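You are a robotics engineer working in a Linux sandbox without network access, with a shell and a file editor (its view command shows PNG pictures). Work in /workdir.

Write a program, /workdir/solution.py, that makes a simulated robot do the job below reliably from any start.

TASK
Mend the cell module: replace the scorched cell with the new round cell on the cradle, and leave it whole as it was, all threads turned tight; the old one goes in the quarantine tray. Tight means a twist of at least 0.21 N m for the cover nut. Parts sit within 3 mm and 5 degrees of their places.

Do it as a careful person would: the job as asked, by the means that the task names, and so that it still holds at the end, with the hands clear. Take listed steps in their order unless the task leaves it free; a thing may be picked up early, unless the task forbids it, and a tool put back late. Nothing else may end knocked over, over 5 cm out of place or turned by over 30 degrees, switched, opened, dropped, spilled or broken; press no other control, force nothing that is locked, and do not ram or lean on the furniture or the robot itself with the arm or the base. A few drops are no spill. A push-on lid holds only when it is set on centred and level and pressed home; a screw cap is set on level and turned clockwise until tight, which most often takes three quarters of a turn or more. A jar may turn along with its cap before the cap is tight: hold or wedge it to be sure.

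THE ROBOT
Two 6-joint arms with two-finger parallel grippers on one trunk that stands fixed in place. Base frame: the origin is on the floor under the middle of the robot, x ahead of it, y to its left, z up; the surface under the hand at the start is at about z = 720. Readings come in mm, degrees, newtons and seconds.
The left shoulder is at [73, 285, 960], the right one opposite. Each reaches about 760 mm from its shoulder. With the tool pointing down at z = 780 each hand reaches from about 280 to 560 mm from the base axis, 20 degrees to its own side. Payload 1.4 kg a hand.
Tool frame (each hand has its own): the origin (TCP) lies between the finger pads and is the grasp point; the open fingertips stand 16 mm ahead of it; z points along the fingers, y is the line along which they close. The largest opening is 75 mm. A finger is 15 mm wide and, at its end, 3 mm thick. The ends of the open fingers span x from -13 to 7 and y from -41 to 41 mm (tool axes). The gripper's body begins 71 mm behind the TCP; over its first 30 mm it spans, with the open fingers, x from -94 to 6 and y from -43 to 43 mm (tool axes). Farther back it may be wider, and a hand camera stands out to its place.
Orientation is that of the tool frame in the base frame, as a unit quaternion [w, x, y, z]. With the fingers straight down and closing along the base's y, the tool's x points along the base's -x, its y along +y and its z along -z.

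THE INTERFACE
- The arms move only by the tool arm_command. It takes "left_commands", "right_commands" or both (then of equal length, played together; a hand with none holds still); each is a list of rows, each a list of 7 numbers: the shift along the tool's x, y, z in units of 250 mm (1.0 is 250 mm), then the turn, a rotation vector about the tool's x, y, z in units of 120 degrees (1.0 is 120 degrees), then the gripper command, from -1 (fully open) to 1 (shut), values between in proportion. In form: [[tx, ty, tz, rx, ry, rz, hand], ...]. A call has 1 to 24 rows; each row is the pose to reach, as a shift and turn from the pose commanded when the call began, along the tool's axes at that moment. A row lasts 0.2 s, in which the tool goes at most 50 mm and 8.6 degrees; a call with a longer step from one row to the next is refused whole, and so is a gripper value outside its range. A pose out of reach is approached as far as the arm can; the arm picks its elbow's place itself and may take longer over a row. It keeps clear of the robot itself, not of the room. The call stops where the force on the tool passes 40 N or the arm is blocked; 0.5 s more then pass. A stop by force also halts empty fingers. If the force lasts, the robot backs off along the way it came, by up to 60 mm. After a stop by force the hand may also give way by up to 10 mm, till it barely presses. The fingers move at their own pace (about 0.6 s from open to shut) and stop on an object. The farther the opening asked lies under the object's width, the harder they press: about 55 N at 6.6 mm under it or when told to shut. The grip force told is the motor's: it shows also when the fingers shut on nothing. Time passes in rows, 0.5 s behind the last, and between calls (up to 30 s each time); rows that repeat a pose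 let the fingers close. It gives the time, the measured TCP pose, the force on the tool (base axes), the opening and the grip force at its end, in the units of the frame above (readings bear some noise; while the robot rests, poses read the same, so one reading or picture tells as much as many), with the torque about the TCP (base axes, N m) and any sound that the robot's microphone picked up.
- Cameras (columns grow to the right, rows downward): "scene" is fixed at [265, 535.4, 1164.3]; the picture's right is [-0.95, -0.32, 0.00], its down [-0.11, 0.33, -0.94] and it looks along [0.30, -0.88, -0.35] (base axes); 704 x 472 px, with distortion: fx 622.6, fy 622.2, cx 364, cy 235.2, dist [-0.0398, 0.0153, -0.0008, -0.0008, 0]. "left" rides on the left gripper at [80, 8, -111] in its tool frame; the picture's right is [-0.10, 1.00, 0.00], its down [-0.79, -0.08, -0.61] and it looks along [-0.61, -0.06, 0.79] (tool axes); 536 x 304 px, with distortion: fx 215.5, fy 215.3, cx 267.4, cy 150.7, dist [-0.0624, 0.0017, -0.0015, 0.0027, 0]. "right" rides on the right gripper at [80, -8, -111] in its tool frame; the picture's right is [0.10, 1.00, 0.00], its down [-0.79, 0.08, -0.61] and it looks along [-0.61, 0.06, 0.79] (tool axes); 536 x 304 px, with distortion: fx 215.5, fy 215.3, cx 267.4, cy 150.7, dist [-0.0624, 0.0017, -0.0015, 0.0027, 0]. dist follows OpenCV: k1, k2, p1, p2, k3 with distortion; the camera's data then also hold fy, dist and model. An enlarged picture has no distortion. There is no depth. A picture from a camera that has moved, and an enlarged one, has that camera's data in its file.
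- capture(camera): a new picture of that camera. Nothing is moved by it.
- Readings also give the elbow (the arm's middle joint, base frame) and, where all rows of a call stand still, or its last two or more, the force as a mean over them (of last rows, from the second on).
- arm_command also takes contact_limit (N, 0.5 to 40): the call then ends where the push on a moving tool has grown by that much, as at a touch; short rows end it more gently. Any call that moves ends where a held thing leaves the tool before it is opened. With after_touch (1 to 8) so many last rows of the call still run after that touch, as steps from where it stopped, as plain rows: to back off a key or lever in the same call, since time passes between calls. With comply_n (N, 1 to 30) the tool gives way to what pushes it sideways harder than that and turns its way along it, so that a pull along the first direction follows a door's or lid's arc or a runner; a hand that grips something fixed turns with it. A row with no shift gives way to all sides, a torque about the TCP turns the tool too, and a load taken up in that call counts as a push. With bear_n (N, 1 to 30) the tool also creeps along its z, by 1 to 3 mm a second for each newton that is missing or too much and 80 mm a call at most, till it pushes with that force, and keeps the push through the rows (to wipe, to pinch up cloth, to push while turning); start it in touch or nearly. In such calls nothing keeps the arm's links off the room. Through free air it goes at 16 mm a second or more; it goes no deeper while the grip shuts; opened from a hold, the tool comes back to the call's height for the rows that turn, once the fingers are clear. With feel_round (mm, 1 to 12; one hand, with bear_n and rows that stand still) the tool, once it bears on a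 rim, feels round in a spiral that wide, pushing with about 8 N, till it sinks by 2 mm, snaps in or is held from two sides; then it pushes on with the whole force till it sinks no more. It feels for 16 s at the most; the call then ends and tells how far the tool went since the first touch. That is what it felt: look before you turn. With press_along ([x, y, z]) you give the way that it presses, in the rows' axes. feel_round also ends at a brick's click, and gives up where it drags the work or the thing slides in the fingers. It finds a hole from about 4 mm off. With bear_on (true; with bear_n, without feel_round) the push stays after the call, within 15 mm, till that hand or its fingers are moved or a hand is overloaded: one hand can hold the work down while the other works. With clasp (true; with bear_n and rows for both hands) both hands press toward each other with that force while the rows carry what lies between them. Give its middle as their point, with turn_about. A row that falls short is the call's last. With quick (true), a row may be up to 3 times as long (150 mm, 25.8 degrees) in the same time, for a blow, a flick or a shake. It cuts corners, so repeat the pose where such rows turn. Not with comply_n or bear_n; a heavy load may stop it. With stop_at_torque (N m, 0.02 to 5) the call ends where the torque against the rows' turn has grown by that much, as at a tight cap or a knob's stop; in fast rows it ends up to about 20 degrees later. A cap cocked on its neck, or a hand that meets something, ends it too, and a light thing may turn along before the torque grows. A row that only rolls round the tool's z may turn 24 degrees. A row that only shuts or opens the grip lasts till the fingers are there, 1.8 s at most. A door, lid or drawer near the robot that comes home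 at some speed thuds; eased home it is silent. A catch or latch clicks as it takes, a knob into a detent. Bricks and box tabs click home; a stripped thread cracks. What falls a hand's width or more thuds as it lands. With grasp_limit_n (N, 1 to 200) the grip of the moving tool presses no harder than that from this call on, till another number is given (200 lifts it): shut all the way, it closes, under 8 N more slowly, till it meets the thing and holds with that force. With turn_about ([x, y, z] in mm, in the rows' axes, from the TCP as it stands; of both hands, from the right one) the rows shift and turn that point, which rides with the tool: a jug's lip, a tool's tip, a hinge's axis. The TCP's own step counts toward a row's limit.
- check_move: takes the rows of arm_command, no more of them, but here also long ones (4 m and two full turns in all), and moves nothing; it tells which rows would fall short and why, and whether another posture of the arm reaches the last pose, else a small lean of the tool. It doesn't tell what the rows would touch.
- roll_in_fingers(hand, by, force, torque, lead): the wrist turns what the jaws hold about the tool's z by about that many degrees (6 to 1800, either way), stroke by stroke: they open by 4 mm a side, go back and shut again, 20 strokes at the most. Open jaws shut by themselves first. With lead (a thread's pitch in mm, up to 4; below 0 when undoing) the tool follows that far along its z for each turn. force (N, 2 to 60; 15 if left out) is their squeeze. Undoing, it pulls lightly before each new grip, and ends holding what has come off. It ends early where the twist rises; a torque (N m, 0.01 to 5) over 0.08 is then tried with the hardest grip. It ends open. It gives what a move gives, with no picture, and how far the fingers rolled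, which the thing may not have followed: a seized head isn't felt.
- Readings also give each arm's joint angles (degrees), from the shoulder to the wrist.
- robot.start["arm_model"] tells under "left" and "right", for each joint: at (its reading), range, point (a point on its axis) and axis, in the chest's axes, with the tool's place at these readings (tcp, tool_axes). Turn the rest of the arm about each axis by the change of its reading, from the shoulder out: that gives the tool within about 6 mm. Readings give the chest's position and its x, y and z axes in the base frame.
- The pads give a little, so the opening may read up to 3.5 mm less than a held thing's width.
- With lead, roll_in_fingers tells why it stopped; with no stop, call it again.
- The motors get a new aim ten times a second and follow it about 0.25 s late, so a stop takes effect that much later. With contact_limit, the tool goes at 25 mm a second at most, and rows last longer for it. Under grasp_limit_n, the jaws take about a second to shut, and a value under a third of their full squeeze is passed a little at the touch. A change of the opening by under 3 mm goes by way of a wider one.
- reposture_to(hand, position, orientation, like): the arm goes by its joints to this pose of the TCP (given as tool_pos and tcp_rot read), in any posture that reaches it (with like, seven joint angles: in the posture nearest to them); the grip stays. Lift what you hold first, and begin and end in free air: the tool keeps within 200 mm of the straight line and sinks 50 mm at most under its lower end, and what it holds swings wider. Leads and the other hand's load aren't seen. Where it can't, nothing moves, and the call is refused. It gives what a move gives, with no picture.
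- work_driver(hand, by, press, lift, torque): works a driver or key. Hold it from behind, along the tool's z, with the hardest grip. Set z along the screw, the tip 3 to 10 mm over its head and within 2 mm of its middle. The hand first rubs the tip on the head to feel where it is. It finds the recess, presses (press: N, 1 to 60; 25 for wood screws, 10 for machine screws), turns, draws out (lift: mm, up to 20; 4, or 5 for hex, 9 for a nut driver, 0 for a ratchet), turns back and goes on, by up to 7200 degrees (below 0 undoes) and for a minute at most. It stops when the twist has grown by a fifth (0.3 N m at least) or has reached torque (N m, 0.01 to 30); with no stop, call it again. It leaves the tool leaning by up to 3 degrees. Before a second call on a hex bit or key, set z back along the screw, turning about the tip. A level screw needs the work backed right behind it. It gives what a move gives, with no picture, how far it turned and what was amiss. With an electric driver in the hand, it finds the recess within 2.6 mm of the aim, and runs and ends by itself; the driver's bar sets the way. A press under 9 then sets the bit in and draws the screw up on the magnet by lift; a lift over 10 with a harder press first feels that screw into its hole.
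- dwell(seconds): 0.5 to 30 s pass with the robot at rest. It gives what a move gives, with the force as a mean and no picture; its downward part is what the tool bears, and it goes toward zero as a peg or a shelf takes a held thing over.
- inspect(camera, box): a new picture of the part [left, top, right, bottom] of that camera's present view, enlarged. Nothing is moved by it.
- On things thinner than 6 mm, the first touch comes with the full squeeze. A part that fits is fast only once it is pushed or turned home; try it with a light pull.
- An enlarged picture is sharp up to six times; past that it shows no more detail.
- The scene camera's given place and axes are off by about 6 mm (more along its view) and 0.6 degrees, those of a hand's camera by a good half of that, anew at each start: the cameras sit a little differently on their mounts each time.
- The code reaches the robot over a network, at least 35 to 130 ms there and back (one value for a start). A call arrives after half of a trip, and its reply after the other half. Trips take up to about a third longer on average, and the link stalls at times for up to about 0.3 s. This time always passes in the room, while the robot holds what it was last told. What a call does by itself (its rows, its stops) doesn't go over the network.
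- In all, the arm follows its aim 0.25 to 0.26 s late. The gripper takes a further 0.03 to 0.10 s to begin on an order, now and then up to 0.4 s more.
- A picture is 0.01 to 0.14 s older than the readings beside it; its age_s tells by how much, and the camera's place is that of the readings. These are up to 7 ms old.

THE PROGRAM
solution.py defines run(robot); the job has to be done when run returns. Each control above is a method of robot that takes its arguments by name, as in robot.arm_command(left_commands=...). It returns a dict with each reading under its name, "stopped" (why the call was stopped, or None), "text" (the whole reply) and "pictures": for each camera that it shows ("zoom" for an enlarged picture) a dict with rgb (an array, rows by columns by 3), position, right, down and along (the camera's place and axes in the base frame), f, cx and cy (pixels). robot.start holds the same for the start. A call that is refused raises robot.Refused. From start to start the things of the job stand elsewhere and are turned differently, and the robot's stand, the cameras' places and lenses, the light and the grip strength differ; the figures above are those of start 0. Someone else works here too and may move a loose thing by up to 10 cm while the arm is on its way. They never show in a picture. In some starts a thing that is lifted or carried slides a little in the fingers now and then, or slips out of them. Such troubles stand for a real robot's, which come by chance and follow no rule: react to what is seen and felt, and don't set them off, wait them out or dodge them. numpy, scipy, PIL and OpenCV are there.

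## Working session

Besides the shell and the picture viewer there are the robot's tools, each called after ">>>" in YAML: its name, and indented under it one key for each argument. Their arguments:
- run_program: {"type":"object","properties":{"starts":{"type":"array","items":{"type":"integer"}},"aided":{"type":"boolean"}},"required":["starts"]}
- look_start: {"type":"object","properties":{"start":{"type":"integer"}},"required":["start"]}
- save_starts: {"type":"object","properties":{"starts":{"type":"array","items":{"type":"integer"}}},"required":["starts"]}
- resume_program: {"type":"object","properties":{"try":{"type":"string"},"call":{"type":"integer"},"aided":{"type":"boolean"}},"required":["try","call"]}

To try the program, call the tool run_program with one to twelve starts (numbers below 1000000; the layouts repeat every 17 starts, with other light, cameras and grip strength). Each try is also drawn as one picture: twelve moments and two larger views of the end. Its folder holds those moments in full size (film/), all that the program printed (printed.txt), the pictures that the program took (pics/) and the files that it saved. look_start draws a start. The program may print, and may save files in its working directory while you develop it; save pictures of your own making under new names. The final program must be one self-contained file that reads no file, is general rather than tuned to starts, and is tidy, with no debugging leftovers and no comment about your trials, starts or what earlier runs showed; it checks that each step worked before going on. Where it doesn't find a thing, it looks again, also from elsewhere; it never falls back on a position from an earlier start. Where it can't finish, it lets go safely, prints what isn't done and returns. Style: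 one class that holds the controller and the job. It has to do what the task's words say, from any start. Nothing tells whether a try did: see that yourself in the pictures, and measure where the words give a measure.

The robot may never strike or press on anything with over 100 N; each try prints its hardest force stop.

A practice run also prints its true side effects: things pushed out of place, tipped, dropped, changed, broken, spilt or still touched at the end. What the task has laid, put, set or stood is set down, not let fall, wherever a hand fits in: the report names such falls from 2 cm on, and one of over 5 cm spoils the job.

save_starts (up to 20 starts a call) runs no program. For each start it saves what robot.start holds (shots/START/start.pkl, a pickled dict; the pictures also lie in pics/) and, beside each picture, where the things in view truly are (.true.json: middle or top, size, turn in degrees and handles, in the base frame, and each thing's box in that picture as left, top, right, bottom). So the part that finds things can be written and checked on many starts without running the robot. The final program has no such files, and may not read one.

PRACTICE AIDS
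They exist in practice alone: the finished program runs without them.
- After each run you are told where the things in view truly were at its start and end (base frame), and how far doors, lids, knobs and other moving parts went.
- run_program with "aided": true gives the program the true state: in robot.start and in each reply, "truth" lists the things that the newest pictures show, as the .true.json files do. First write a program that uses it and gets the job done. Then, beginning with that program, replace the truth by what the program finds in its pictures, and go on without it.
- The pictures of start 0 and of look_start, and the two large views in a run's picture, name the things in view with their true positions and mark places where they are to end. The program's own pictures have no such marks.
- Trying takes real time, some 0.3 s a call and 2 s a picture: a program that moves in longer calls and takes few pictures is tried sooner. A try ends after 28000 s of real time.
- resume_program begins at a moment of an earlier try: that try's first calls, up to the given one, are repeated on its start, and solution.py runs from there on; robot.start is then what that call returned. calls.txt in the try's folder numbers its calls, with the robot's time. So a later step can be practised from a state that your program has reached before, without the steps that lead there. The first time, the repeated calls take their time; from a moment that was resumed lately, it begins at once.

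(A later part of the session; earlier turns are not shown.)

```bash
cd /workdir; cat runs/036_start0/printed.txt | tail -5; sed -n '/===== 6/,/===== 9/p' runs/036_start0/log.txt | grep -v "close\|settle L = None err.*(0)" | cut -c1-190 | head -120
```

```text
Trouble with fitting the new cell: the new cell does not go home
done to 14 call 630 t 1209.4
248 530s  ===== 6 fitting the new cell
248 530s  plan new cell [1] [60] = plan R G(40 w32) <500.0 -450.0 755.0 h0.0 z(0.00 -0.00)> final False legs 2  (0)
248 530s  take> R new cell G(40 w32)
252 539s   examine R new cell = <627.3 -351.8 740.8 h105.3 z(0.27 -0.96)> [0.90 135] T[631.0, -333.0, 741.0] y16.0 t90 (1)
260 548s   settle R = None err[ 1.1 -0.3  3.4] [-0.2  1.  -0.2] (7)
267 556s   settle R = None err[ 0.5  0.5 -0.2] [-0.3  1.1 -0.4] (6)
272 561s   check_hold R = True [1.00 133] mid[-4.7  0.3 14.2] ax[-0.63  0.    0.78] gap 31.3 model[ 631.7 -352.1  780.1] T[635.0, -332.0, 780.0] y-163.0 t90 (1)
272 561s  take = True  (24)
272 561s  hover> R <500.0 -450.0 755.0 h0.0 z(0.00 -0.00)>
275 567s   check_hold R = True [1.00 133] mid[-4.6  0.1 14.9] ax[-0.62 -0.01  0.78] gap 31.3 model[ 498.8 -450.3  782.5] T[506.0, -436.0, 782.0] y68.0 t177 (1)
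275 567s  hover = <500.0 -450.0 755.0 h60.0 z(-0.00 -0.00)>  (3)
275 567s  set_down> R <500.0 -450.0 755.0 h60.0 z(-0.00 -0.00)>
277 570s   settle R = None err[-1.6  1.6 -1.3] [-0.2  0.2 -0.1] (1)
280 574s   lower R = 1.1 err[2.2 0.4 1.1] F[-4.6  3.9  5.6] (3)
280 574s   release> R
285 580s   examine R new cell = <502.1 -450.3 756.3 h-0.0 z(0.01 0.03)> [0.93 139] T[510.0, -435.0, 755.0] y69.0 t180 (1)
285 580s  plan new cell [1] [60] = plan R G(0 w32) <487.8 -212.5 765.0 h-125.0 z(-0.00 0.00)> final True legs 1  (0)
285 580s  take> R new cell G(0 w32)
289 591s   examine R new cell = <500.8 -452.5 756.1 h-0.0 z(-0.00 -0.01)> [1.00 176] T[510.0, -435.0, 755.0] y69.0 t180 (1)
292 594s   settle R = None err[0.2 1.2 0.2] [-0. -0. -0.] (2)
299 602s   settle R = None err[1.  1.4 0.4] [0.  0.1 0. ] (6)
304 608s   check_hold R = True [0.97 140] mid[-1.4  0.8 31.6] ax[-0.01  0.    1.  ] gap 31.3 model[ 500.3 -451.9  782.3] T[509.0, -435.0, 780.0] y69.0 t179 (1)
304 608s  take = True  (19)
304 608s  hover> R <487.8 -212.5 765.0 h-125.0 z(-0.00 0.00)>
306 612s   check_hold R = True [0.92 133] mid[-1.7  0.8 31.4] ax[-0.    0.01  1.  ] gap 31.3 model[ 486.9 -208.4  842.6] T[488.0, -192.0, 842.0] y54.0 t180 (1)
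306 612s  hover = <487.8 -212.5 765.0 h-15.0 z(-0.00 0.00)>  (2)
307 612s  examine R module = <479.8 -228.8 717.8 h-125.2 z(-0.03 -0.02)> [0.81 237] T[479.0, -215.0, 776.0] y-123.0 t0 (1)
307 612s  mate> R <489.2 -214.3 763.4 h-15.2 z(0.03 0.02)> 16.0 [-0.  0. 35.]
311 618s   settle R = None err[-0.   0.7 -0.1] [ 0.3  0.2 -0.1] (3)
312 620s   follow R = True <491.3 -214.3 781.9 h-15.0 z(0.03 0.01)> F[3. 1. 6.] (1)
313 624s   follow R = True <490.8 -213.2 781.2 h-15.1 z(0.04 0.02)> F[6. 2. 6.] (1)
314 627s   follow R = True <492.2 -212.7 781.5 h-15.4 z(0.04 0.02)> F[-12.  -3.   4.] (1)
315 631s   follow R = True <490.9 -212.8 780.6 h-15.4 z(0.04 0.02)> F[-12.  -3.   5.] (1)
316 635s   follow R = True <493.4 -214.3 782.4 h-15.4 z(0.05 0.01)> F[7. 3. 4.] (1)
317 639s   follow R = True <490.8 -212.8 780.5 h-15.4 z(0.04 0.02)> F[-10.  -1.   5.] (1)
318 642s   follow R = True <491.3 -214.8 780.6 h-15.1 z(0.04 0.01)> F[7. 2. 9.] (1)
319 646s   follow R = True <493.5 -213.6 780.7 h-14.9 z(0.05 0.02)> F[7. 3. 9.] (1)
319 646s  PRINT Trouble with fitting the new cell: the new cell does not go home
319 646s  recover>
323 652s   put_aside> R
323 652s    hover> R <500.0 -450.0 755.0 h0.0 z(0.00 -0.00)>
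325 656s     check_hold R = True [0.98 141] mid[-2.2  0.5 31.9] ax[-0.  0.  1.] gap 31.3 model[ 501.9 -452.8  786.6] T[509.0, -438.0, 785.0] y68.0 t179 (1)
325 656s    hover = <500.0 -450.0 755.0 h0.0 z(-0.00 -0.00)>  (2)
325 656s    set_down> R <500.0 -450.0 755.0 h0.0 z(-0.00 -0.00)>
326 658s     settle R = None err[-0.4  0.1  1.9] [ 0.2  0.  -0. ] (0)
329 662s     lower R = 0.8 err[-1.3  0.4  0.8] F[3.1 1.1 5.2] (3)
329 662s     release> R
334 668s     examine R new cell = <497.6 -450.2 756.2 h-0.0 z(-0.01 -0.01)> [0.99 174] T[506.0, -433.0, 755.0] y69.0 t180 (1)
334 668s   look_over_module>
336 672s    examine R module = <476.8 -229.4 720.2 h-125.2 z(-0.00 -0.00)> [0.78 398] T[479.0, -215.0, 776.0] y-123.0 t0 (1)
336 672s  plan new cell [1] [60] = plan R G(0 w32) <487.6 -214.2 765.0 h-125.2 z(-0.00 0.00)> final True legs 1  (0)
336 672s  take> R new cell G(0 w32)
339 678s   examine R new cell = <498.3 -449.2 755.9 h-0.0 z(-0.01 -0.00)> [0.99 176] T[506.0, -433.0, 755.0] y69.0 t180 (1)
346 685s   settle R = None err[-1.  -0.8 -0.2] [ 0.2  0.6 -0.1] (6)
347 687s   settle R = None err[-0.8 -0.1  0.1] [ 0.1  0.4 -0. ] (0)
352 693s   check_hold R = True [1.00 142] mid[-3.   0.2 30.1] ax[-0.   -0.01  1.  ] gap 31.7 model[ 497.2 -449.   784.3] T[505.0, -433.0, 783.0] y69.0 t180 (1)
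352 693s  take = True  (16)
352 693s  hover> R <487.6 -214.2 765.0 h-125.2 z(-0.00 0.00)>
354 696s   check_hold R = True [0.96 136] mid[-2.5  0.1 30.2] ax[ 0.   -0.01  1.  ] gap 31.7 model[ 487.9 -211.9  843.3] T[489.0, -196.0, 844.0] y54.0 t180 (1)
354 696s  hover = <487.6 -214.2 765.0 h-15.2 z(-0.00 0.00)>  (2)
355 696s  examine R module = <479.5 -228.0 717.3 h-125.1 z(-0.03 -0.02)> [0.77 217] T[479.0, -215.0, 776.0] y-123.0 t0 (1)
355 696s  mate> R <488.9 -213.5 762.8 h-15.1 z(0.03 0.02)> 16.0 [-0.  0. 35.]
360 705s   settle R = None err[-0.7 -0.2 -0.8] [ 0.2  0.4 -0.1] (4)
361 706s   follow R = True <487.7 -214.6 773.1 h-15.2 z(0.02 0.02)> F[ 1. -1.  2.] (1)
362 707s   follow R = True <487.6 -214.5 766.1 h-15.2 z(0.02 0.02)> F[-2. -2.  4.] (1)
364 710s   lower R = 3.1 err[-1.  -1.4  3.1] F[ 0.4 -0.2  5.3] (2)
364 710s  release> R
369 716s  examine R module = <476.8 -229.0 721.4 h-125.2 z(0.00 -0.00)> [0.83 450] T[479.0, -215.0, 776.0] y-123.0 t0 (1)
370 716s  measure ns new cell [5] = fit(0.99 118 <488.0 -214.3 766.4 h-125.2 z(-0.01 -0.01)>)  (0)
370 716s  confirm R new cell = None [0.99 118] module<487.8 -213.8 765.0 h-125.2 z(-0.00 0.00)> (1)
370 716s  ===== 7 putting the lid back
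370 716s  plan lid [1] [20] = plan R G(-160 w54) <477.0 -229.1 720.0 h-125.2 z(0.00 0.00)> final True legs 1  (0)
370 716s  take> R lid G(-160 w54)
373 723s   examine R lid = <427.0 127.2 650.6 h-105.2 z(0.01 -0.02)> [1.00 243] T[419.0, 136.0, 742.0] y-103.0 t0 (1)
376 726s   settle R = None err[ 0.2 -0.6 -0.4] [-0.   0.   0.2] (2)
379 730s   settle R = None err[ 0.4 -1.2  0. ] [-0.2  0.3 -0.4] (2)
384 736s   check_hold R = True [0.99 211] mid[-7.3  0.2  2.9] ax[-0.34  0.01 -0.94] gap 54.0 model[429.3 127.  770.7] T[420.0, 135.0, 769.0] y-103.0 t0 (1)
384 736s  take = True  (14)
384 736s  hover> R <477.0 -229.1 720.0 h-125.2 z(0.00 0.00)> [-89.92  63.37  -0.  ]
386 740s   check_hold R = True [0.98 209] mid[-6.4  0.7  3.4] ax[-0.34  0.01 -0.94] gap 54.0 model[ 386.2 -164.5  855.7] T[385.0, -155.0, 859.0] y-123.0 t1 (1)
386 740s  hover = <477.0 -229.1 720.0 h-125.2 z(0.00 0.00)>  (2)
387 740s  examine R module = <475.5 -226.6 721.7 h-125.7 z(0.01 -0.01)> [0.94 417] T[479.0, -215.0, 776.0] y-123.0 t0 (1)
388 744s  mate> R <475.9 -227.4 722.1 h-125.4 z(0.00 -0.00)> 40.0 [ 0.  0. 72.]
392 749s   settle R = None err[-0.2  0.3  0.1] [-0.4  0.1  0.1] (3)
393 750s   follow R = True <476.3 -224.9 760.3 h-125.2 z(-0.01 -0.00)> F[-1.  0.  2.] (1)
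394 752s   follow R = True <476.3 -225.8 759.9 h-125.2 z(-0.00 -0.00)> F[-1. -0.  4.] (1)
395 756s   follow R = True <476.3 -225.7 750.9 h-125.1 z(-0.00 -0.00)> F[ 4. -1. -2.] (1)
396 757s   follow R = True <477.7 -227.5 748.0 h-125.3 z(-0.01 0.00)> F[ 1. -0.  4.] (1)
397 761s   follow R = True <478.2 -227.6 739.1 h-125.3 z(-0.01 0.00)> F[-5. -1. -1.] (1)
398 762s   follow R = True <478.4 -226.5 733.1 h-125.2 z(-0.01 -0.00)> F[1. 0. 1.] (1)
399 764s   follow R = True <478.2 -226.9 727.3 h-125.3 z(-0.01 0.00)> F[0. 1. 0.] (1)
400 765s   follow R = True <478.0 -226.3 722.4 h-125.2 z(-0.01 -0.00)> F[ 2. -1.  1.] (1)
403 768s   lower R = -0.7 err[ 2.3  1.3 -0.6] F[-0.6 -0.4  3.3] (3)
403 768s  release> R
408 774s  examine R module = <477.6 -226.6 720.4 h-125.4 z(-0.00 -0.01)> [1.00 244] T[479.0, -215.0, 776.0] y-123.0 t0 (1)
409 774s  measure ns lid [5] = fit(1.00 243 <477.5 -226.6 720.4 h-125.4 z(-0.00 -0.01)>)  (0)
409 774s  confirm R lid = None [1.00 243] module<477.6 -227.2 720.0 h-125.4 z(0.00 0.00)> (1)
409 774s  ===== 8 putting the left nut back
409 774s  strokes left nut = w(R 8 -87..128 r6.00)  (0)
409 774s  start_nut> w(R 8 -87..128 r6.00)
409 774s   plan left nut [1] [5] = plan R G(172 w27) <532.0 -150.5 830.0 h0.0 z(0.00 0.00)> final True legs 1  (0)
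409 774s   take> R left nut G(172 w27)
412 780s    examine R left nut = <424.2 -77.3 722.0 h0.0 z(-0.00 -0.00)> [0.90 63] T[423.0, -66.0, 729.0] y-8.0 t0 (1)
415 784s    settle R = None err[ 0.2 -0.6  0.7] [ 0.1  0.3 -0. ] (2)
417 786s    settle R = None err[ 1.2 -0.2  0.7] [-0.1  0.3 -0. ] (1)
422 792s    check_hold R = True [0.98 45] mid[-1.1  0.6 14.4] ax[-0.11 -0.02 -0.99] gap 25.9 model[424.6 -77.9 759.9] T[422.0, -67.0, 756.0] y-8.0 t0 (1)
422 792s   take = True  (13)
425 798s   check_hold R = True [0.96 44] mid[-1.1  0.  14. ] ax[-0.12  0.02 -0.99] gap 25.9 model[ 536.6 -147.2  870.3] T[535.0, -133.0, 868.0] y89.0 t1 (1)
426 798s   examine R module = <477.9 -226.6 719.5 h-125.2 z(-0.00 -0.00)> [0.88 395] T[479.0, -215.0, 776.0] y-123.0 t0 (1)
428 801s   examine R module = <475.4 -226.3 719.9 h-125.4 z(0.02 -0.02)> [0.91 403] T[479.0, -215.0, 776.0] y-123.0 t0 (1)
434 808s   settle R = None err[-0.6 -0.2 -0.3] [-0.2 -0.1  0.1] (5)
438 818s   sweep w(R 7 -87..128 r5.40) -87.5 = None err[-0.2  0.5  1. ] J3 53 F[14.  5.  2.] Mz 0.17 M[479.0, -215.0, 776.0] y-123.0 N[530.0, -136.0, 839.0] y-123.0 (2)
439 820s   MOVED module base [ 480. -216.  776. -123.    0.] -> [ 478. -216.  779. -123.    1.]
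439 820s   slide R = True err[-3.  -1.2 -9.9] F[-18.  -5. -12.] (1)
440 821s   MOVED module base [ 478. -216.  779. -123.    1.] -> [ 477. -217.  784. -122.    4.]
440 821s   slide R = True err[ -5.1  -4.1 -10.2] F[-19.  -7. -13.] (1)
441 823s   MOVED module base [ 477. -217.  784. -122.    4.] -> [ 477. -212.  776. -122.    0.]
441 823s   slide R 5 = True err[-2.8  1.4  1.2] F[14.  4.  1.] (1)
441 823s   comes_off w(R 7 -87..128 r5.40) = False  (3)
442 827s  sweep w(R 8 -87..128 r5.40) 127.5 42.0 = None err[ 0.5 -1.7 -1.6] J3 49 F[13.  4.  1.] Mz -0.07 M[477.0, -212.0, 776.0] y-122.0 N[527.0, -132.0, 839.0] y-120.0 (1)
```

View /workdir/runs/036_start0/film.png

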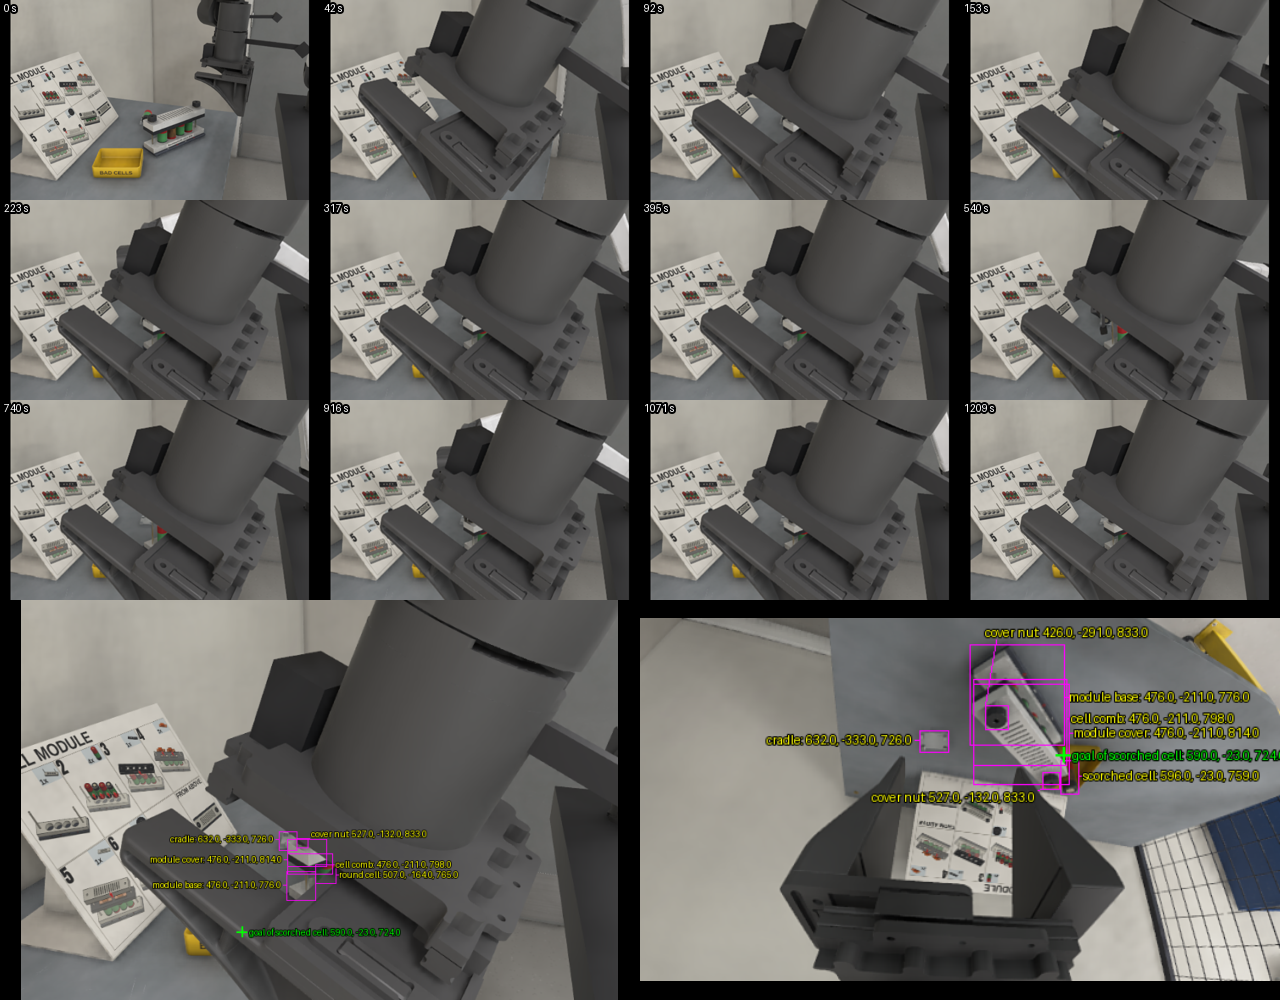

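```bash
cd /workdir; ls runs/036_start0/pics | wc -l; grep "=====" runs/036_start0/log.txt runs/036_start2/log.txt | cut -c1-90 | cut -d: -f2 | tr '\n' ';'; echo; sed -n '/===== 10/,$p' runs/036_start0/log.txt | grep -v "close\|settle" | sed 's/sweep w(//; s/= None//; s/\.0//g' | cut -c1-150
```

```text
196
0 0s  ===== 0 looking over the table;62 142s  ===== 1 taking the left nut off;135 307s  ===== 2 taking the right nut off;198 451s  ===== 3 taking the lid off;223 487s  ===== 4 finding the scorched cell;226 494s  ===== 5 putting the scorched cell in the tray;248 530s  ===== 6 fitting the new cell;370 716s  ===== 7 putting the lid back;409 774s  ===== 8 putting the left nut back;482 926s  ===== 9 putting the right nut back;545 1066s  ===== 10 tightening the right nut;588 1142s  ===== 11 tightening the left nut;604 1170s  ===== 12 tightening the right nut;618 1192s  ===== 13 checking the job;0 0s  ===== 0 looking over the table;48 88s  ===== 1 taking the left nut off;125 264s  ===== 2 taking the right nut off;196 425s  ===== 3 taking the lid off;219 464s  ===== 4 finding the scorched cell;221 469s  ===== 5 putting the scorched cell in the tray;247 512s  ===== 6 fitting the new cell;338 654s  ===== 7 putting the lid back;377 713s  ===== 8 putting the left nut back;454 872s  ===== 9 putting the right nut back;534 1033s  ===== 10 tightening the right nut;581 1115s  ===== 11 tightening the left nut;599 1146s  ===== 12 tightening the right nut;612 1168s  ===== 13 checking the job;
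545 1066s  ===== 10 tightening the right nut
545 1066s  tighten> right nut 0.2
545 1066s   strokes right nut = w(R 8 -106..109 r0.50)  (0)
548 1071s   examine R module = <474.8 -226.4 720.1 h-124 z(-00 01)> [0.87 377] T[476, -211, 776] y-122 t0 (1)
550 1077s   R 8 -106..109 r0.50) 109.3 42  err[-0.4 -1.7 -1.4] J3 104 F[ 8.  0. -2.] Mz -06 M[476, -211, 776] y-122 N[426, -291, 834] y-87 (1)
552 1080s   R 8 -106..109 r0.49) 106.8  err[ 0.5 -1.  -1.8] J3 104 F[-0.  0.  6.] Mz 0.12 M[476, -211, 776] y-122 N[426, -291, 834] y-89 (1)
553 1081s   R 8 -106..109 r0.49) 104.3  err[ 0.3  0.1 -2.6] J3 104 F[-4. -1.  3.] Mz 0.14 M[476, -211, 776] y-122 N[426, -291, 834] y-91 (1)
554 1082s   R 8 -106..109 r0.48) 101.8  err[ 0.6 -0.8 -2. ] J3 104 F[-1.  0.  5.] Mz 08 M[476, -211, 776] y-122 N[426, -291, 834] y-94 (1)
555 1085s   R 8 -106..109 r0.42) 81.8  err[ 0.9 -0.1 -1.8] J3 103 F[-6. -1.  2.] Mz 08 M[476, -211, 776] y-122 N[426, -291, 834] y-114 (1)
556 1087s   R 8 -106..109 r0.37) 61.8  err[ 0.6 -0.1 -1.9] J3 103 F[-6.  0.  1.] Mz 0.11 M[476, -211, 776] y-122 N[426, -291, 834] y-133 (1)
557 1089s   R 8 -106..109 r0.32) 44  err[ 0.9 -0.3 -1.5] J3 102 F[-5. -1.  1.] Mz 0.13 M[476, -211, 776] y-122 N[426, -291, 834] y-151 (1)
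558 1091s   R 8 -106..109 r0.27) 28.2  err[ 1.1 -0.5 -1.7] J3 102 F[-8.  0.  2.] Mz 0.11 M[476, -211, 776] y-122 N[426, -291, 834] y-167 (1)
559 1094s   R 8 -106..109 r0.23) 10.4  err[ 0.7 -0.7 -2. ] J3 102 F[-4. -1.  2.] Mz 0.15 M[476, -211, 776] y-122 N[426, -291, 834] y175 (1)
560 1096s   R 8 -106..109 r0.19) -3.4  err[ 0.8 -0.6 -2.3] J3 102 F[-1. -1.  6.] Mz 0.11 M[476, -211, 776] y-122 N[426, -291, 834] y161 (1)
561 1098s   R 8 -106..109 r0.14) -21.2  err[ 1.  -1.2 -2.1] J3 102 F[1. 0. 4.] Mz 08 M[476, -211, 776] y-122 N[426, -291, 833] y144 (1)
562 1100s   R 8 -106..109 r08) -41.2  err[ 1.  -1.3 -1.9] J3 102 F[ 6. -1.  2.] Mz 0.10 M[476, -211, 776] y-122 N[426, -291, 833] y124 (1)
563 1102s   R 8 -106..109 r03) -60  err[ 1.2 -1.5 -2. ] J3 103 F[ 7. -1.  2.] Mz 0.18 M[476, -211, 776] y-122 N[426, -291, 833] y105 (1)
564 1104s   R 8 -106..109 r-00) -70.8  err[ 1.1 -1.8 -2.2] J3 103 F[5. 0. 2.] Mz 0.13 M[476, -211, 776] y-122 N[426, -291, 833] y94 (1)
565 1106s   R 8 -106..109 r-04) -86.6  err[ 0.8 -1.  -1.7] J3 104 F[10. -0.  2.] Mz 0.20 M[476, -211, 776] y-122 N[426, -291, 833] y79 (1)
566 1108s   R 8 -106..109 r-07) -95.4  err[ 0.6 -0.5 -2.2] J3 104 F[ 7. -0.  4.] Mz 0.22 M[476, -211, 776] y-122 N[426, -291, 833] y70 (1)
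567 1110s   R 8 -106..109 r-09) -102.2  err[ 0.9 -0.5 -1.6] J3 104 F[6. 0. 6.] Mz 0.19 M[476, -211, 776] y-122 N[426, -291, 833] y63 (1)
568 1111s   R 8 -106..109 r-0.10) -105.7  err[ 0.5 -0.7 -2.6] J3 104 F[ 4. -0.  4.] Mz 0.20 M[476, -211, 776] y-122 N[426, -291, 833] y60 (1)
573 1116s   examine R module = <475.1 -225.9 719.1 h-123.9 z(00 -00)> [0.90 154] T[476, -211, 776] y-122 t0 (1)
575 1123s   R 8 -106..109 r-0.10) 109.3 42  err[-0.7 -1.7 -0.6] J3 104 F[ 7.  0. -2.] Mz 01 M[476, -211, 776] y-122 N[426, -291, 833] y60 (1)
577 1126s   R 8 -106..109 r-0.10) 106.8  err[-0.1 -0.9 -1.4] J3 104 F[-2. -1.  5.] Mz 0.18 M[476, -211, 776] y-122 N[426, -291, 833] y58 (1)
578 1127s   R 8 -106..109 r-0.11) 104.3  err[-0.1 -1.7 -1.3] J3 104 F[-2. -1.  5.] Mz 0.18 M[476, -211, 776] y-122 N[426, -291, 833] y56 (1)
579 1128s   R 8 -106..109 r-0.12) 101.8  err[-0.5 -1.  -1.6] J3 104 F[-4. -1.  4.] Mz 0.20 M[476, -211, 776] y-122 N[426, -291, 833] y53 (1)
580 1130s   R 8 -106..109 r-0.14) 93  err[-0.4 -0.9 -1.5] J3 104 F[-10.  -1.   2.] Mz 0.20 M[476, -211, 776] y-122 N[426, -291, 833] y44 (1)
581 1132s   R 8 -106..109 r-0.17) 84.2  err[-0.5 -1.7 -1.5] J3 103 F[-10.   0.   3.] Mz 0.28 M[476, -211, 776] y-122 N[426, -291, 833] y36 (1)
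582 1133s   R 8 -106..109 r-0.18) 81.2  err[-0.7 -0.8 -1.5] J3 103 F[-6. -2.  3.] Mz 0.23 M[476, -211, 776] y-122 N[426, -291, 833] y33 (1)
583 1135s   R 8 -106..109 r-0.19) 75.4  err[-0.7 -1.9 -1.3] J3 103 F[-8. -1.  3.] Mz 0.29 M[476, -211, 776] y-122 N[426, -291, 833] y28 (1)
584 1136s   R 8 -106..109 r-0.20) 72.4  err[-0.7 -0.9 -1.6] J3 103 F[-8. -1.  3.] Mz 0.27 M[476, -211, 776] y-122 N[426, -291, 833] y25 (1)
585 1138s   R 8 -106..109 r-0.21) 69.4  err[-0.6 -0.9 -1.3] J3 103 F[-11.  -1.   2.] Mz 0.32 M[476, -211, 776] y-122 N[426, -291, 833] y22 (1)
586 1139s   R 8 -106..109 r-0.22) 66.4  err[-1.1 -0.9 -1.6] J3 103 F[-0. -1.  6.] Mz 0.33 M[476, -211, 776] y-122 N[426, -291, 833] y19 (1)
588 1142s  ===== 11 tightening the left nut
588 1142s  tighten> left nut 0.3
588 1142s   strokes left nut = w(R 8 -87..128 r0.15)  (0)
591 1147s   examine R module = <475.8 -224.9 720.5 h-123.8 z(-01 01)> [0.89 156] T[476, -211, 776] y-122 t0 (1)
593 1153s   R 8 -87..128 r0.15) 128 42  err[ 0.3 -1.2 -1.7] J3 51 F[11.  3. -0.] Mz -07 M[476, -211, 776] y-122 N[527, -132, 834] y142 (1)
595 1156s   R 8 -87..128 r0.14) 125.5  err[ 0.1 -1.1 -2.6] J3 52 F[8. 3. 4.] Mz 0.22 M[476, -211, 776] y-122 N[527, -132, 834] y141 (1)
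596 1157s   R 8 -87..128 r0.14) 123  err[-0.7 -0.5 -3.3] J3 52 F[-5. -3.  1.] Mz 0.24 M[476, -211, 776] y-122 N[527, -132, 834] y138 (1)
597 1158s   R 8 -87..128 r0.13) 120.5  err[-0.5 -0.8 -3.3] J3 52 F[-4. -2.  3.] Mz 0.25 M[476, -211, 776] y-122 N[527, -132, 834] y136 (1)
598 1161s   R 8 -87..128 r07) 100.5  err[-0.  -0.2 -2.3] J3 51 F[-8. -4.  1.] Mz 0.37 M[476, -211, 776] y-122 N[526, -132, 834] y116 (1)
599 1162s   R 8 -87..128 r05) 91.9  err[ 0.5 -0.7 -2.4] J3 49 F[-15.  -5.   0.] Mz 0.37 M[476, -211, 776] y-122 N[527, -132, 833] y108 (1)
600 1164s   R 8 -87..128 r03) 83.3  err[ 0.1 -0.4 -2.4] J3 49 F[-13.  -6.  -0.] Mz 0.39 M[476, -211, 776] y-122 N[526, -132, 834] y100 (1)
601 1166s   R 8 -87..128 r01) 76.7  err[ 0.2 -0.1 -2.4] J3 48 F[-13.  -4.  -0.] Mz 0.47 M[476, -211, 776] y-122 N[526, -132, 834] y93 (1)
602 1167s   R 8 -87..128 r-00) 73.7  err[-0.1  0.5 -1.8] J3 48 F[-2. -2.  2.] Mz 0.47 M[476, -211, 776] y-122 N[526, -132, 834] y91 (1)
604 1170s  ===== 12 tightening the right nut
604 1170s  tighten> right nut 0.3
604 1170s   strokes right nut = w(R 8 -105..110 r-0.22)  (0)
607 1176s   examine R module = <474.5 -226 720.2 h-123.9 z(00 00)> [0.87 373] T[476, -211, 776] y-122 t0 (1)
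609 1181s   R 8 -105..110 r-0.22) 109.6 42  err[-2.1 -1.7 -0.8] J3 104 F[ 6. -0. -1.] Mz -09 M[476, -211, 776] y-122 N[426, -291, 833] y19 (1)
615 1188s   R 8 -105..110 r-0.22) 107.1  err[-0.   1.7 -1.2] J3 104 F[ 2. -0.  7.] Mz 0.46 M[476, -211, 776] y-123 N[426, -291, 833] y19 (1)
616 1189s   R 8 -105..110 r-0.23) 104.6  err[-0.1  1.6 -1.2] J3 104 F[-1. -1.  6.] Mz 0.48 M[476, -211, 776] y-123 N[426, -291, 833] y17 (1)
618 1192s  ===== 13 checking the job
618 1192s  look_over_module>
620 1195s   examine R module = <472.7 -224.1 721.2 h-123.7 z(03 -02)> [0.75 310] T[476, -211, 776] y-123 t0 (1)
621 1195s   measure ns lid [5] = fit(0.81 248 <475.7 -225.1 720.7 h-123.9 z(-01 -00)>)  (0)
621 1195s   confirm R lid  [0.81 248] module<474.8 -225.3 720 h-123.7 z(00 00)> (1)
622 1195s   measure ns left nut [5] = fit(0.99 69 <527 -150.1 827 h-123.7 z(-01 -00)>)  (0)
622 1195s   confirm R left nut  [0.99 69] module<527 -147.1 824 h-123.7 z(00 00)> (1)
623 1195s   measure ns right nut [5] = fit(0.81 57 <422.4 -303.6 827.2 h-123.7 z(00 00)>)  (0)
623 1195s   confirm R right nut  [0.81 57] module<422.6 -303.5 823.8 h-123.7 z(00 00)> (1)
625 1199s  examine R tray = <598 -35.4 715.2 h16.4 z(-00 -00)> [0.81 88] T[590, -23, 737] y-162 t0 (1)
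627 1202s  examine R old cell = <598.1 -41 762.6 h0 z(-00 01)> [0.98 182] T[596, -23, 759] y-151 t180 (1)
630 1209s  PRINT done to 14 call 630 t 1209.4
```

View /workdir/runs/036_start0/v307_module.jpg

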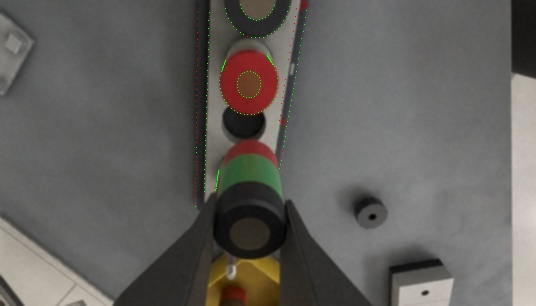

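```bash
cd /workdir; cat > tmp/lg.sh <<'EOF'
#!/bin/bash
# lg.sh RUN FROM TO [exclude]
awk -v a=$2 -v b=$3 '$1>=a && $1<=b' /workdir/runs/$1/log.txt | grep -v "${4:-^$}" | sed 's/sweep w(/sw(/; s/= None//; s/\.0\b//g; s/  */ /g; s/\[ /[/g; s/z(-\?0.00 -\?0.00)//g; s/ (1)$//; s/, / /g' | cut -c1-${W:-170}
EOF
chmod +x tmp/lg.sh; tmp/lg.sh 036_start8 454 493; echo; grep -n "=====" runs/036_start14/log.txt | cut -d: -f2 | cut -c1-20 | tr '\n' ';'
```

```text
454 938s ===== 9 putting the right nut back
454 938s strokes right nut = w(R 36 -31..89 r6.00) (0)
454 938s start_nut> w(R 36 -31..89 r6.00)
454 938s plan right nut [1] [5] = plan R G(144 w27) <549.9 -25.4 830 h0 > final True legs 1 (0)
454 938s take> R right nut G(144 w27)
458 948s examine R right nut = <453.1 -103.9 720 h-0 > [0.90 63] T[458 -92 729] y-99 t0
461 952s settle R err[0.4 -0.9 -0.6] [-0.3 -0.2 0.2] (2)
462 954s settle R err[0.7 -0.7 0.9] [0.1 -0. 0.1] (0)
463 955s close R right nut G(144 w27) gap 25.5 55
467 959s check_hold R = True [0.96 48] mid[1.1 -0.5 15.6] ax[-0.58 0. -0.81] gap 25.5 model[456.5 -103.4 760.4] T[459 -92 758] y-99 t0
467 959s take = True (13)
469 964s check_hold R = True [0.96 48] mid[0.9 -0.1 16.1] ax[-0.58 -0. -0.82] gap 25.5 model[553.3 -24.4 848.8] T[553 -14 846] y-90 t1
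470 964s examine R module = <518.8 65.9 722.6 h-68.7 z(0.00 -0.02)> [0.98 348] T[517 72 776] y-68 t0
472 965s examine R module = <518.7 66.6 722.3 h-68.6 z(0.00 -0.02)> [0.96 344] T[517 72 776] y-68 t0
483 977s settle R err[0.1 -0.8 3.7] [-0.2 0.7 0.3] (10)
486 986s sw(R 35 -31..89 r5.67) -30.7 err[9.9 5.1 -5.2] J3 34 F[-7. -7. -0.] Mz 0.08 M[517 72 776] y-68 N[567 -8 835] y150
487 988s slide R = True err[1.4 -0.1 0.4] F[-12. -8. -1.]
487 988s comes_off w(R 35 -31..89 r5.67) = True
487 988s PRINT Trouble with putting the right nut back: no free way for the right arm
487 988s recover>
490 991s PRINT Trouble with putting the right nut back: the right arm cannot reach there
490 991s recover>
493 993s PRINT Trouble with putting the right nut back: the right arm cannot reach there
493 993s PRINT FAILED stage 9 from call 454 at 493

0 0s  ===== 0 lookin;62 141s  ===== 1 tak;121 299s  ===== 2 ta;186 452s  ===== 3 ta;207 486s  ===== 4 fi;209 492s  ===== 5 pu;234 535s  ===== 6 fi;293 630s  ===== 7 pu;440 881s  ===== 8 pu;580 1107s  ===== 9 p;652 1264s  ===== 10 ;680 1316s  ===== 11 ;725 1402s  ===== 12 ;747 1436s  ===== 13 ;
```

```bash
cd /workdir; for r in 036_start14 036_start2 036_start8; do echo $r; sed -n '/===== [67]/,/===== 8/p' runs/$r/log.txt | grep "follow\|mate>\|module =\|lower\|PRINT\|MOVED\|check_hold.*gap 5" | sed 's/= None//; s/\.0\b//g; s/  */ /g; s/\[ /[/g; s/follow . = True//; s/ (1)$//; s/, / /g' | cut -c1-135; done
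```

```text
036_start14
253 571s lower L = -1.1 err[1.1 3.4 -1. ] F[-2.9 -7.9 4.8] (3)
274 606s examine L module = <451.2 -34.4 719.4 h-95.1 z(0.00 0.02)> [0.91 285] T[459 -28 776] y-94 t0
274 606s mate> L <453 -15 764.1 h4.9 z(-0.00 -0.02)> 16 [-0. 0. 35.]
283 618s  <452.3 -14.1 772.4 h4.9 z(-0.01 -0.01)> F[-5. 3. 1.]
284 619s  <452.2 -14.8 765.3 h4.7 z(-0.01 -0.01)> F[-8. 6. 2.]
287 623s lower L = 1.1 err[0.7 0.4 1. ] F[0.2 -1.1 4.9] (3)
292 630s examine L module = <451.2 -31.9 717.5 h-95 z(0.01 0.01)> [0.92 495] T[459 -28 776] y-94 t0
307 653s check_hold R = True [0.92 195] mid[-3.3 1.1 2.4] ax[-0.35 -0.01 -0.94] gap 53.7 model[606. -224.3 773.5] T[614 -218 778] y-113
309 658s check_hold R = True [0.90 190] mid[-3.7 0.8 2.3] ax[-0.35 -0.01 -0.94] gap 53.7 model[344.1 -20.8 860.9] T[351 -20 864] y-95 t
310 658s examine R module = <451.9 -27.3 720.8 h-94.9 z(0.02 -0.01)> [0.97 387] T[459 -28 776] y-94 t0
311 663s mate> R <452.3 -28.4 721.6 h-95.2 z(0.00 -0.00)> 40 [0. 0. 72.]
318 671s  <454 -24.6 760.6 h-95.1 z(-0.01 -0.01)> F[-3. -2. 1.]
319 672s  <455.1 -26 760.4 h-95.2 z(-0.01 -0.01)> F[4. 3. 4.]
320 676s  <455.2 -25.8 760.2 h-95.3 z(-0.01 -0.01)> F[3. 1. 2.]
321 680s  <458.6 -25.1 760.4 h-95.3 z(-0.02 -0.01)> F[4. 3. 2.]
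322 684s  <459.3 -24.6 760.1 h-95.6 z(-0.03 -0.01)> F[-10. -5. 0.]
323 688s  <458.3 -24.3 761.6 h-95.5 z(-0.03 -0.01)> F[10. 5. 2.]
324 692s  <462.1 -26.1 760.4 h-95.6 z(-0.04 -0.01)> F[-7. -4. -0.]
325 695s  <460.5 -25.3 759.4 h-95.4 z(-0.04 -0.01)> F[-1. -2. 5.]
326 699s  <461.6 -24.7 761.1 h-96.2 z(-0.03 -0.01)> F[8. 6. 3.]
326 699s PRINT Trouble with putting the lid back: the lid does not go home
332 708s check_hold R = True [0.93 198] mid[-3.5 0.8 2.5] ax[-0.35 -0.01 -0.94] gap 53.7 model[600.1 -199.3 771.5] T[608 -194 777] y-11
339 718s lower R = -1.6 err[3.6 1.5 -1.6] F[1. 0.2 2.9] (3)
346 728s examine R module = <453.7 -29.8 721.1 h-94.5 z(-0.00 -0.00)> [0.87 559] T[459 -28 776] y-94 t0
359 745s check_hold R = True [0.92 196] mid[-7.2 0.9 3. ] ax[-0.33 0.01 -0.94] gap 53.7 model[608.1 -197.2 781. ] T[613 -192 786] y-114
361 750s check_hold R = True [0.92 197] mid[-7.8 0.8 2.5] ax[-0.33 0.01 -0.94] gap 53.7 model[343. -21.8 860.7] T[349 -22 863] y-94 t1
362 750s examine R module = <452.1 -27.2 720.6 h-94.8 z(0.02 -0.01)> [0.93 419] T[459 -28 776] y-94 t0
363 754s mate> R <452.3 -28.6 721.7 h-95.1 z(0.00 -0.00)> 40 [0. 0. 72.]
369 761s  <454.8 -25 760.7 h-95 z(-0.01 -0.01)> F[2. 2. 2.]
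370 763s  <454.5 -24.7 760.5 h-94.8 z(-0.01 -0.01)> F[-1. -1. 3.]
371 767s  <454.6 -25.2 760.4 h-95.2 z(-0.01 -0.01)> F[7. 4. 4.]
372 770s  <458 -25.9 760.2 h-95.4 z(-0.02 -0.01)> F[-5. -2. 0.]
373 774s  <458 -25.5 760.1 h-95.6 z(-0.02 -0.01)> F[-11. -6. 1.]
374 778s  <452.6 -28.8 759.5 h-95.5 z(-0.01 0.00)> F[8. 4. 1.]
375 782s  <460.9 -26.8 759.8 h-95.4 z(-0.03 -0.01)> F[-10. -4. 2.]
376 786s  <462.1 -23.9 760 h-95.3 z(-0.04 -0.01)> F[-4. -3. 4.]
377 790s  <460.1 -25.6 760.7 h-95.9 z(-0.03 -0.02)> F[8. 7. 2.]
377 790s PRINT Trouble with putting the lid back: the lid does not go home
383 798s check_hold R = True [0.95 203] mid[-7.4 0.9 3. ] ax[-0.34 0.01 -0.94] gap 53.7 model[599. -198.4 768.8] T[606 -193 775] y-114 
388 805s lower R = -2.2 err[3.5 1.9 -2.2] F[13.6 2.2 2.5] (3)
395 816s examine R module = <452.9 -28.7 720 h-94.3 z(0.00 -0.00)> [0.94 566] T[459 -28 776] y-94 t0
411 836s check_hold R = True [0.93 198] mid[-7.4 0.7 2.3] ax[-0.34 0. -0.94] gap 53.7 model[609. -197.3 779.1] T[614 -193 783] y-114 t1
413 841s check_hold R = True [0.92 197] mid[-7.4 0.5 2.9] ax[-0.34 0. -0.94] gap 53.7 model[345.5 -20. 859.9] T[352 -20 864] y-94 t1
414 841s examine R module = <451.8 -27.4 720.4 h-94.9 z(0.02 -0.01)> [0.96 391] T[459 -28 776] y-94 t0
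415 845s mate> R <452.3 -28.3 721.1 h-95.1 z(0.00 -0.00)> 40 [0. 0. 72.]
424 856s  <451.5 -28 760 h-95.1 z(0.00 0.00)> F[-3. -2. 0.]
425 857s  <452.4 -29 757.2 h-95.2 z(-0.00 -0.00)> F[3. 2. 4.]
426 861s  <453.8 -27.6 753.5 h-95.2 z(-0.01 0.00)> F[5. 2. 2.]
427 862s  <453.5 -27.3 752.2 h-95.2 z(-0.00 -0.01)> F[-2. -1. 3.]
428 866s  <453.3 -28.4 740.1 h-95 z(-0.00 0.00)> F[-3. -1. -2.]
429 868s  <453.1 -27.4 734.2 h-95 z(-0.01 -0.00)> F[1. 0. -0.]
430 869s  <453 -27.9 728.2 h-94.9 z(-0.01 -0.00)> F[1. -1. -1.]
431 871s  <452.5 -28.9 721.9 h-95 z(-0.00 0.00)> F[1. -0. 0.]
434 875s lower R = 0.7 err[0.1 1.1 0.7] F[2. -0.1 3.7] (3)
439 881s examine R module = <452.9 -29.4 720.8 h-95.1 z(0.00 -0.01)> [0.91 224] T[459 -28 776] y-94 t0
036_start2
270 551s lower R = 0.5 err[1.4 0. 0.5] F[0. 1.7 9. ] (3)
299 593s lower R = 0.9 err[5.7 4.5 1.2] F[-4.7 -1.3 5.1] (3)
322 626s examine R module = <513.3 -346.2 720 h-100 z(0.01 0.01)> [0.78 228] T[512 -348 776] y-100 t0
322 626s mate> R <516.9 -327.2 764.8 h-30 z(-0.01 -0.01)> 16 [-0. 0. 35.]
326 634s  <516.4 -328.1 775 h-30.1 z(-0.00 -0.01)> F[2. -0. 2.]
327 636s  <516.1 -328.3 770 h-30.1 z(-0.01 -0.01)> F[-1. 0. 3.]
328 637s  <516.7 -328.2 770 h-30.1 z(-0.01 -0.01)> F[1. 0. 6.]
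329 641s  <517.2 -329.2 769 h-30.5 z(-0.00 -0.01)> F[8. -0. 5.]
330 645s  <516.8 -329.3 768.5 h-30.4 z(-0.00 -0.01)> F[-12. 0. 4.]
332 647s lower R = 3.8 err[0.2 -1.7 3.9] F[3. 0.4 5.4] (2)
337 654s examine R module = <512.8 -347.4 720.8 h-100.1 z(0.01 0.01)> [0.86 475] T[512 -348 776] y-100 t0
352 677s check_hold R = True [1.00 150] mid[-1.3 0.2 1.8] ax[0.09 0. -1. ] gap 53.8 model[399.6 -374.2 767.4] T[398 -376 771] y-99 t0
354 680s check_hold R = True [1.00 149] mid[-0.8 0.2 1.8] ax[0.08 0. -1. ] gap 53.8 model[405.6 -325.8 858.2] T[403 -329 862] y-101 t0
355 680s examine R module = <513.1 -346.3 719.8 h-100.9 z(0.02 0.02)> [0.95 423] T[512 -348 776] y-100 t0
356 684s mate> R <513.6 -344.1 720.8 h-100 z(0.00 0.00)> 40 [0. 0. 72.]
362 692s  <513.6 -343.9 757.4 h-99.9 z(-0.00 0.00)> F[-0. 1. 0.]
363 693s  <513.7 -343.7 750.9 h-99.9 z(-0.00 0.00)> F[1. 0. -1.]
364 694s  <513.2 -344 744.5 h-99.9 z(-0.00 0.00)> F[1. 0. -0.]
365 696s  <513.2 -343.8 738.9 h-99.9 z(-0.00 0.00)> F[-3. 1. 1.]
366 697s  <513.5 -344 738.7 h-99.9 z(-0.00 0.00)> F[-4. 3. 2.]
367 701s  <514.7 -344.1 731.5 h-99.9 z(-0.00 0.00)> F[6. -2. -4.]
368 703s  <512.9 -343.8 724.6 h-100 z(0.00 0.00)> F[0. 1. -1.]
371 707s lower R = -0.4 err[1.7 -0.1 -0.4] F[2. -0.1 3.6] (3)
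376 713s examine R module = <513.9 -344.1 720.2 h-100 z(0.01 0.00)> [1.00 221] T[512 -348 776] y-100 t0
036_start8
299 649s lower R = -0.6 err[0.9 1.1 -0.6] F[0.6 1.1 5.8] (3)
324 689s lower R = -0.7 err[3.7 2. -0.6] F[-4.3 -6. 5.3] (3)
344 720s examine L module = <513.1 61.8 716.3 h-68.9 z(0.01 -0.02)> [0.98 245] T[516 71 776] y-68 t0
344 720s mate> L <506.7 78.3 761.7 h-28.9 z(-0.01 0.02)> 16 [-0. 0. 35.]
346 725s  <507.6 78.8 772.9 h-28.9 z(-0.01 0.02)> F[0. -0. 2.]
347 727s  <507.5 78.2 765.9 h-28.9 z(-0.01 0.02)> F[2. -0. 4.]
348 728s  <507.6 79.3 764.9 h-28.8 z(-0.01 0.02)> F[7. -4. 7.]
350 731s lower L = 3.3 err[0.8 0.6 3.3] F[9.3 -5.1 6.3] (2)
355 738s examine L module = <515.1 59 718.7 h-68.6 z(-0.01 0.02)> [0.93 560] T[516 71 776] y-68 t0
371 760s check_hold L = True [0.97 185] mid[-3.5 0. 2.6] ax[-0.26 0. -0.97] gap 53.6 model[573.3 397.2 762.5] T[570 406 767] y-7 t1
373 765s check_hold L = True [0.97 184] mid[-3. 0.7 2.5] ax[-0.26 0. -0.96] gap 53.6 model[411.4 19.8 858.5] T[413 28 862] y-68 t0
374 765s examine L module = <514.6 59.2 719.4 h-68.6 z(0.01 0.01)> [0.87 386] T[516 71 776] y-68 t0
375 770s mate> L <513.7 60.9 721.3 h-68.5 z(0.00 0.00)> 40 [0. 0. 72.]
380 776s  <516.2 60.3 760.8 h-68.5 z(-0.01 0.00)> F[9. -4. -0.]
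381 777s  <513.8 61.4 750.5 h-68.5 z(0.00 -0.00)> F[3. -1. -4.]
382 778s  <515 61.1 744.5 h-68.5 z(0.00 -0.00)> F[1. -1. 1.]
383 780s  <513.2 61.9 731.9 h-68.5 z(0.00 -0.00)> F[1. 0. -1.]
384 781s  <515.3 60.7 726 h-68.5 z(-0.00 0.00)> F[1. 0. 0.]
385 783s  <515.5 60.4 720.7 h-68.5 z(-0.01 0.00)> F[-3. 2. 2.]
388 787s lower L = -1.3 err[1.2 -1. -1.3] F[-3.3 1.4 1.7] (3)
393 794s examine L module = <514.5 60.4 720.3 h-68.4 z(0.00 0.01)> [0.98 238] T[516 71 776] y-68 t0
```

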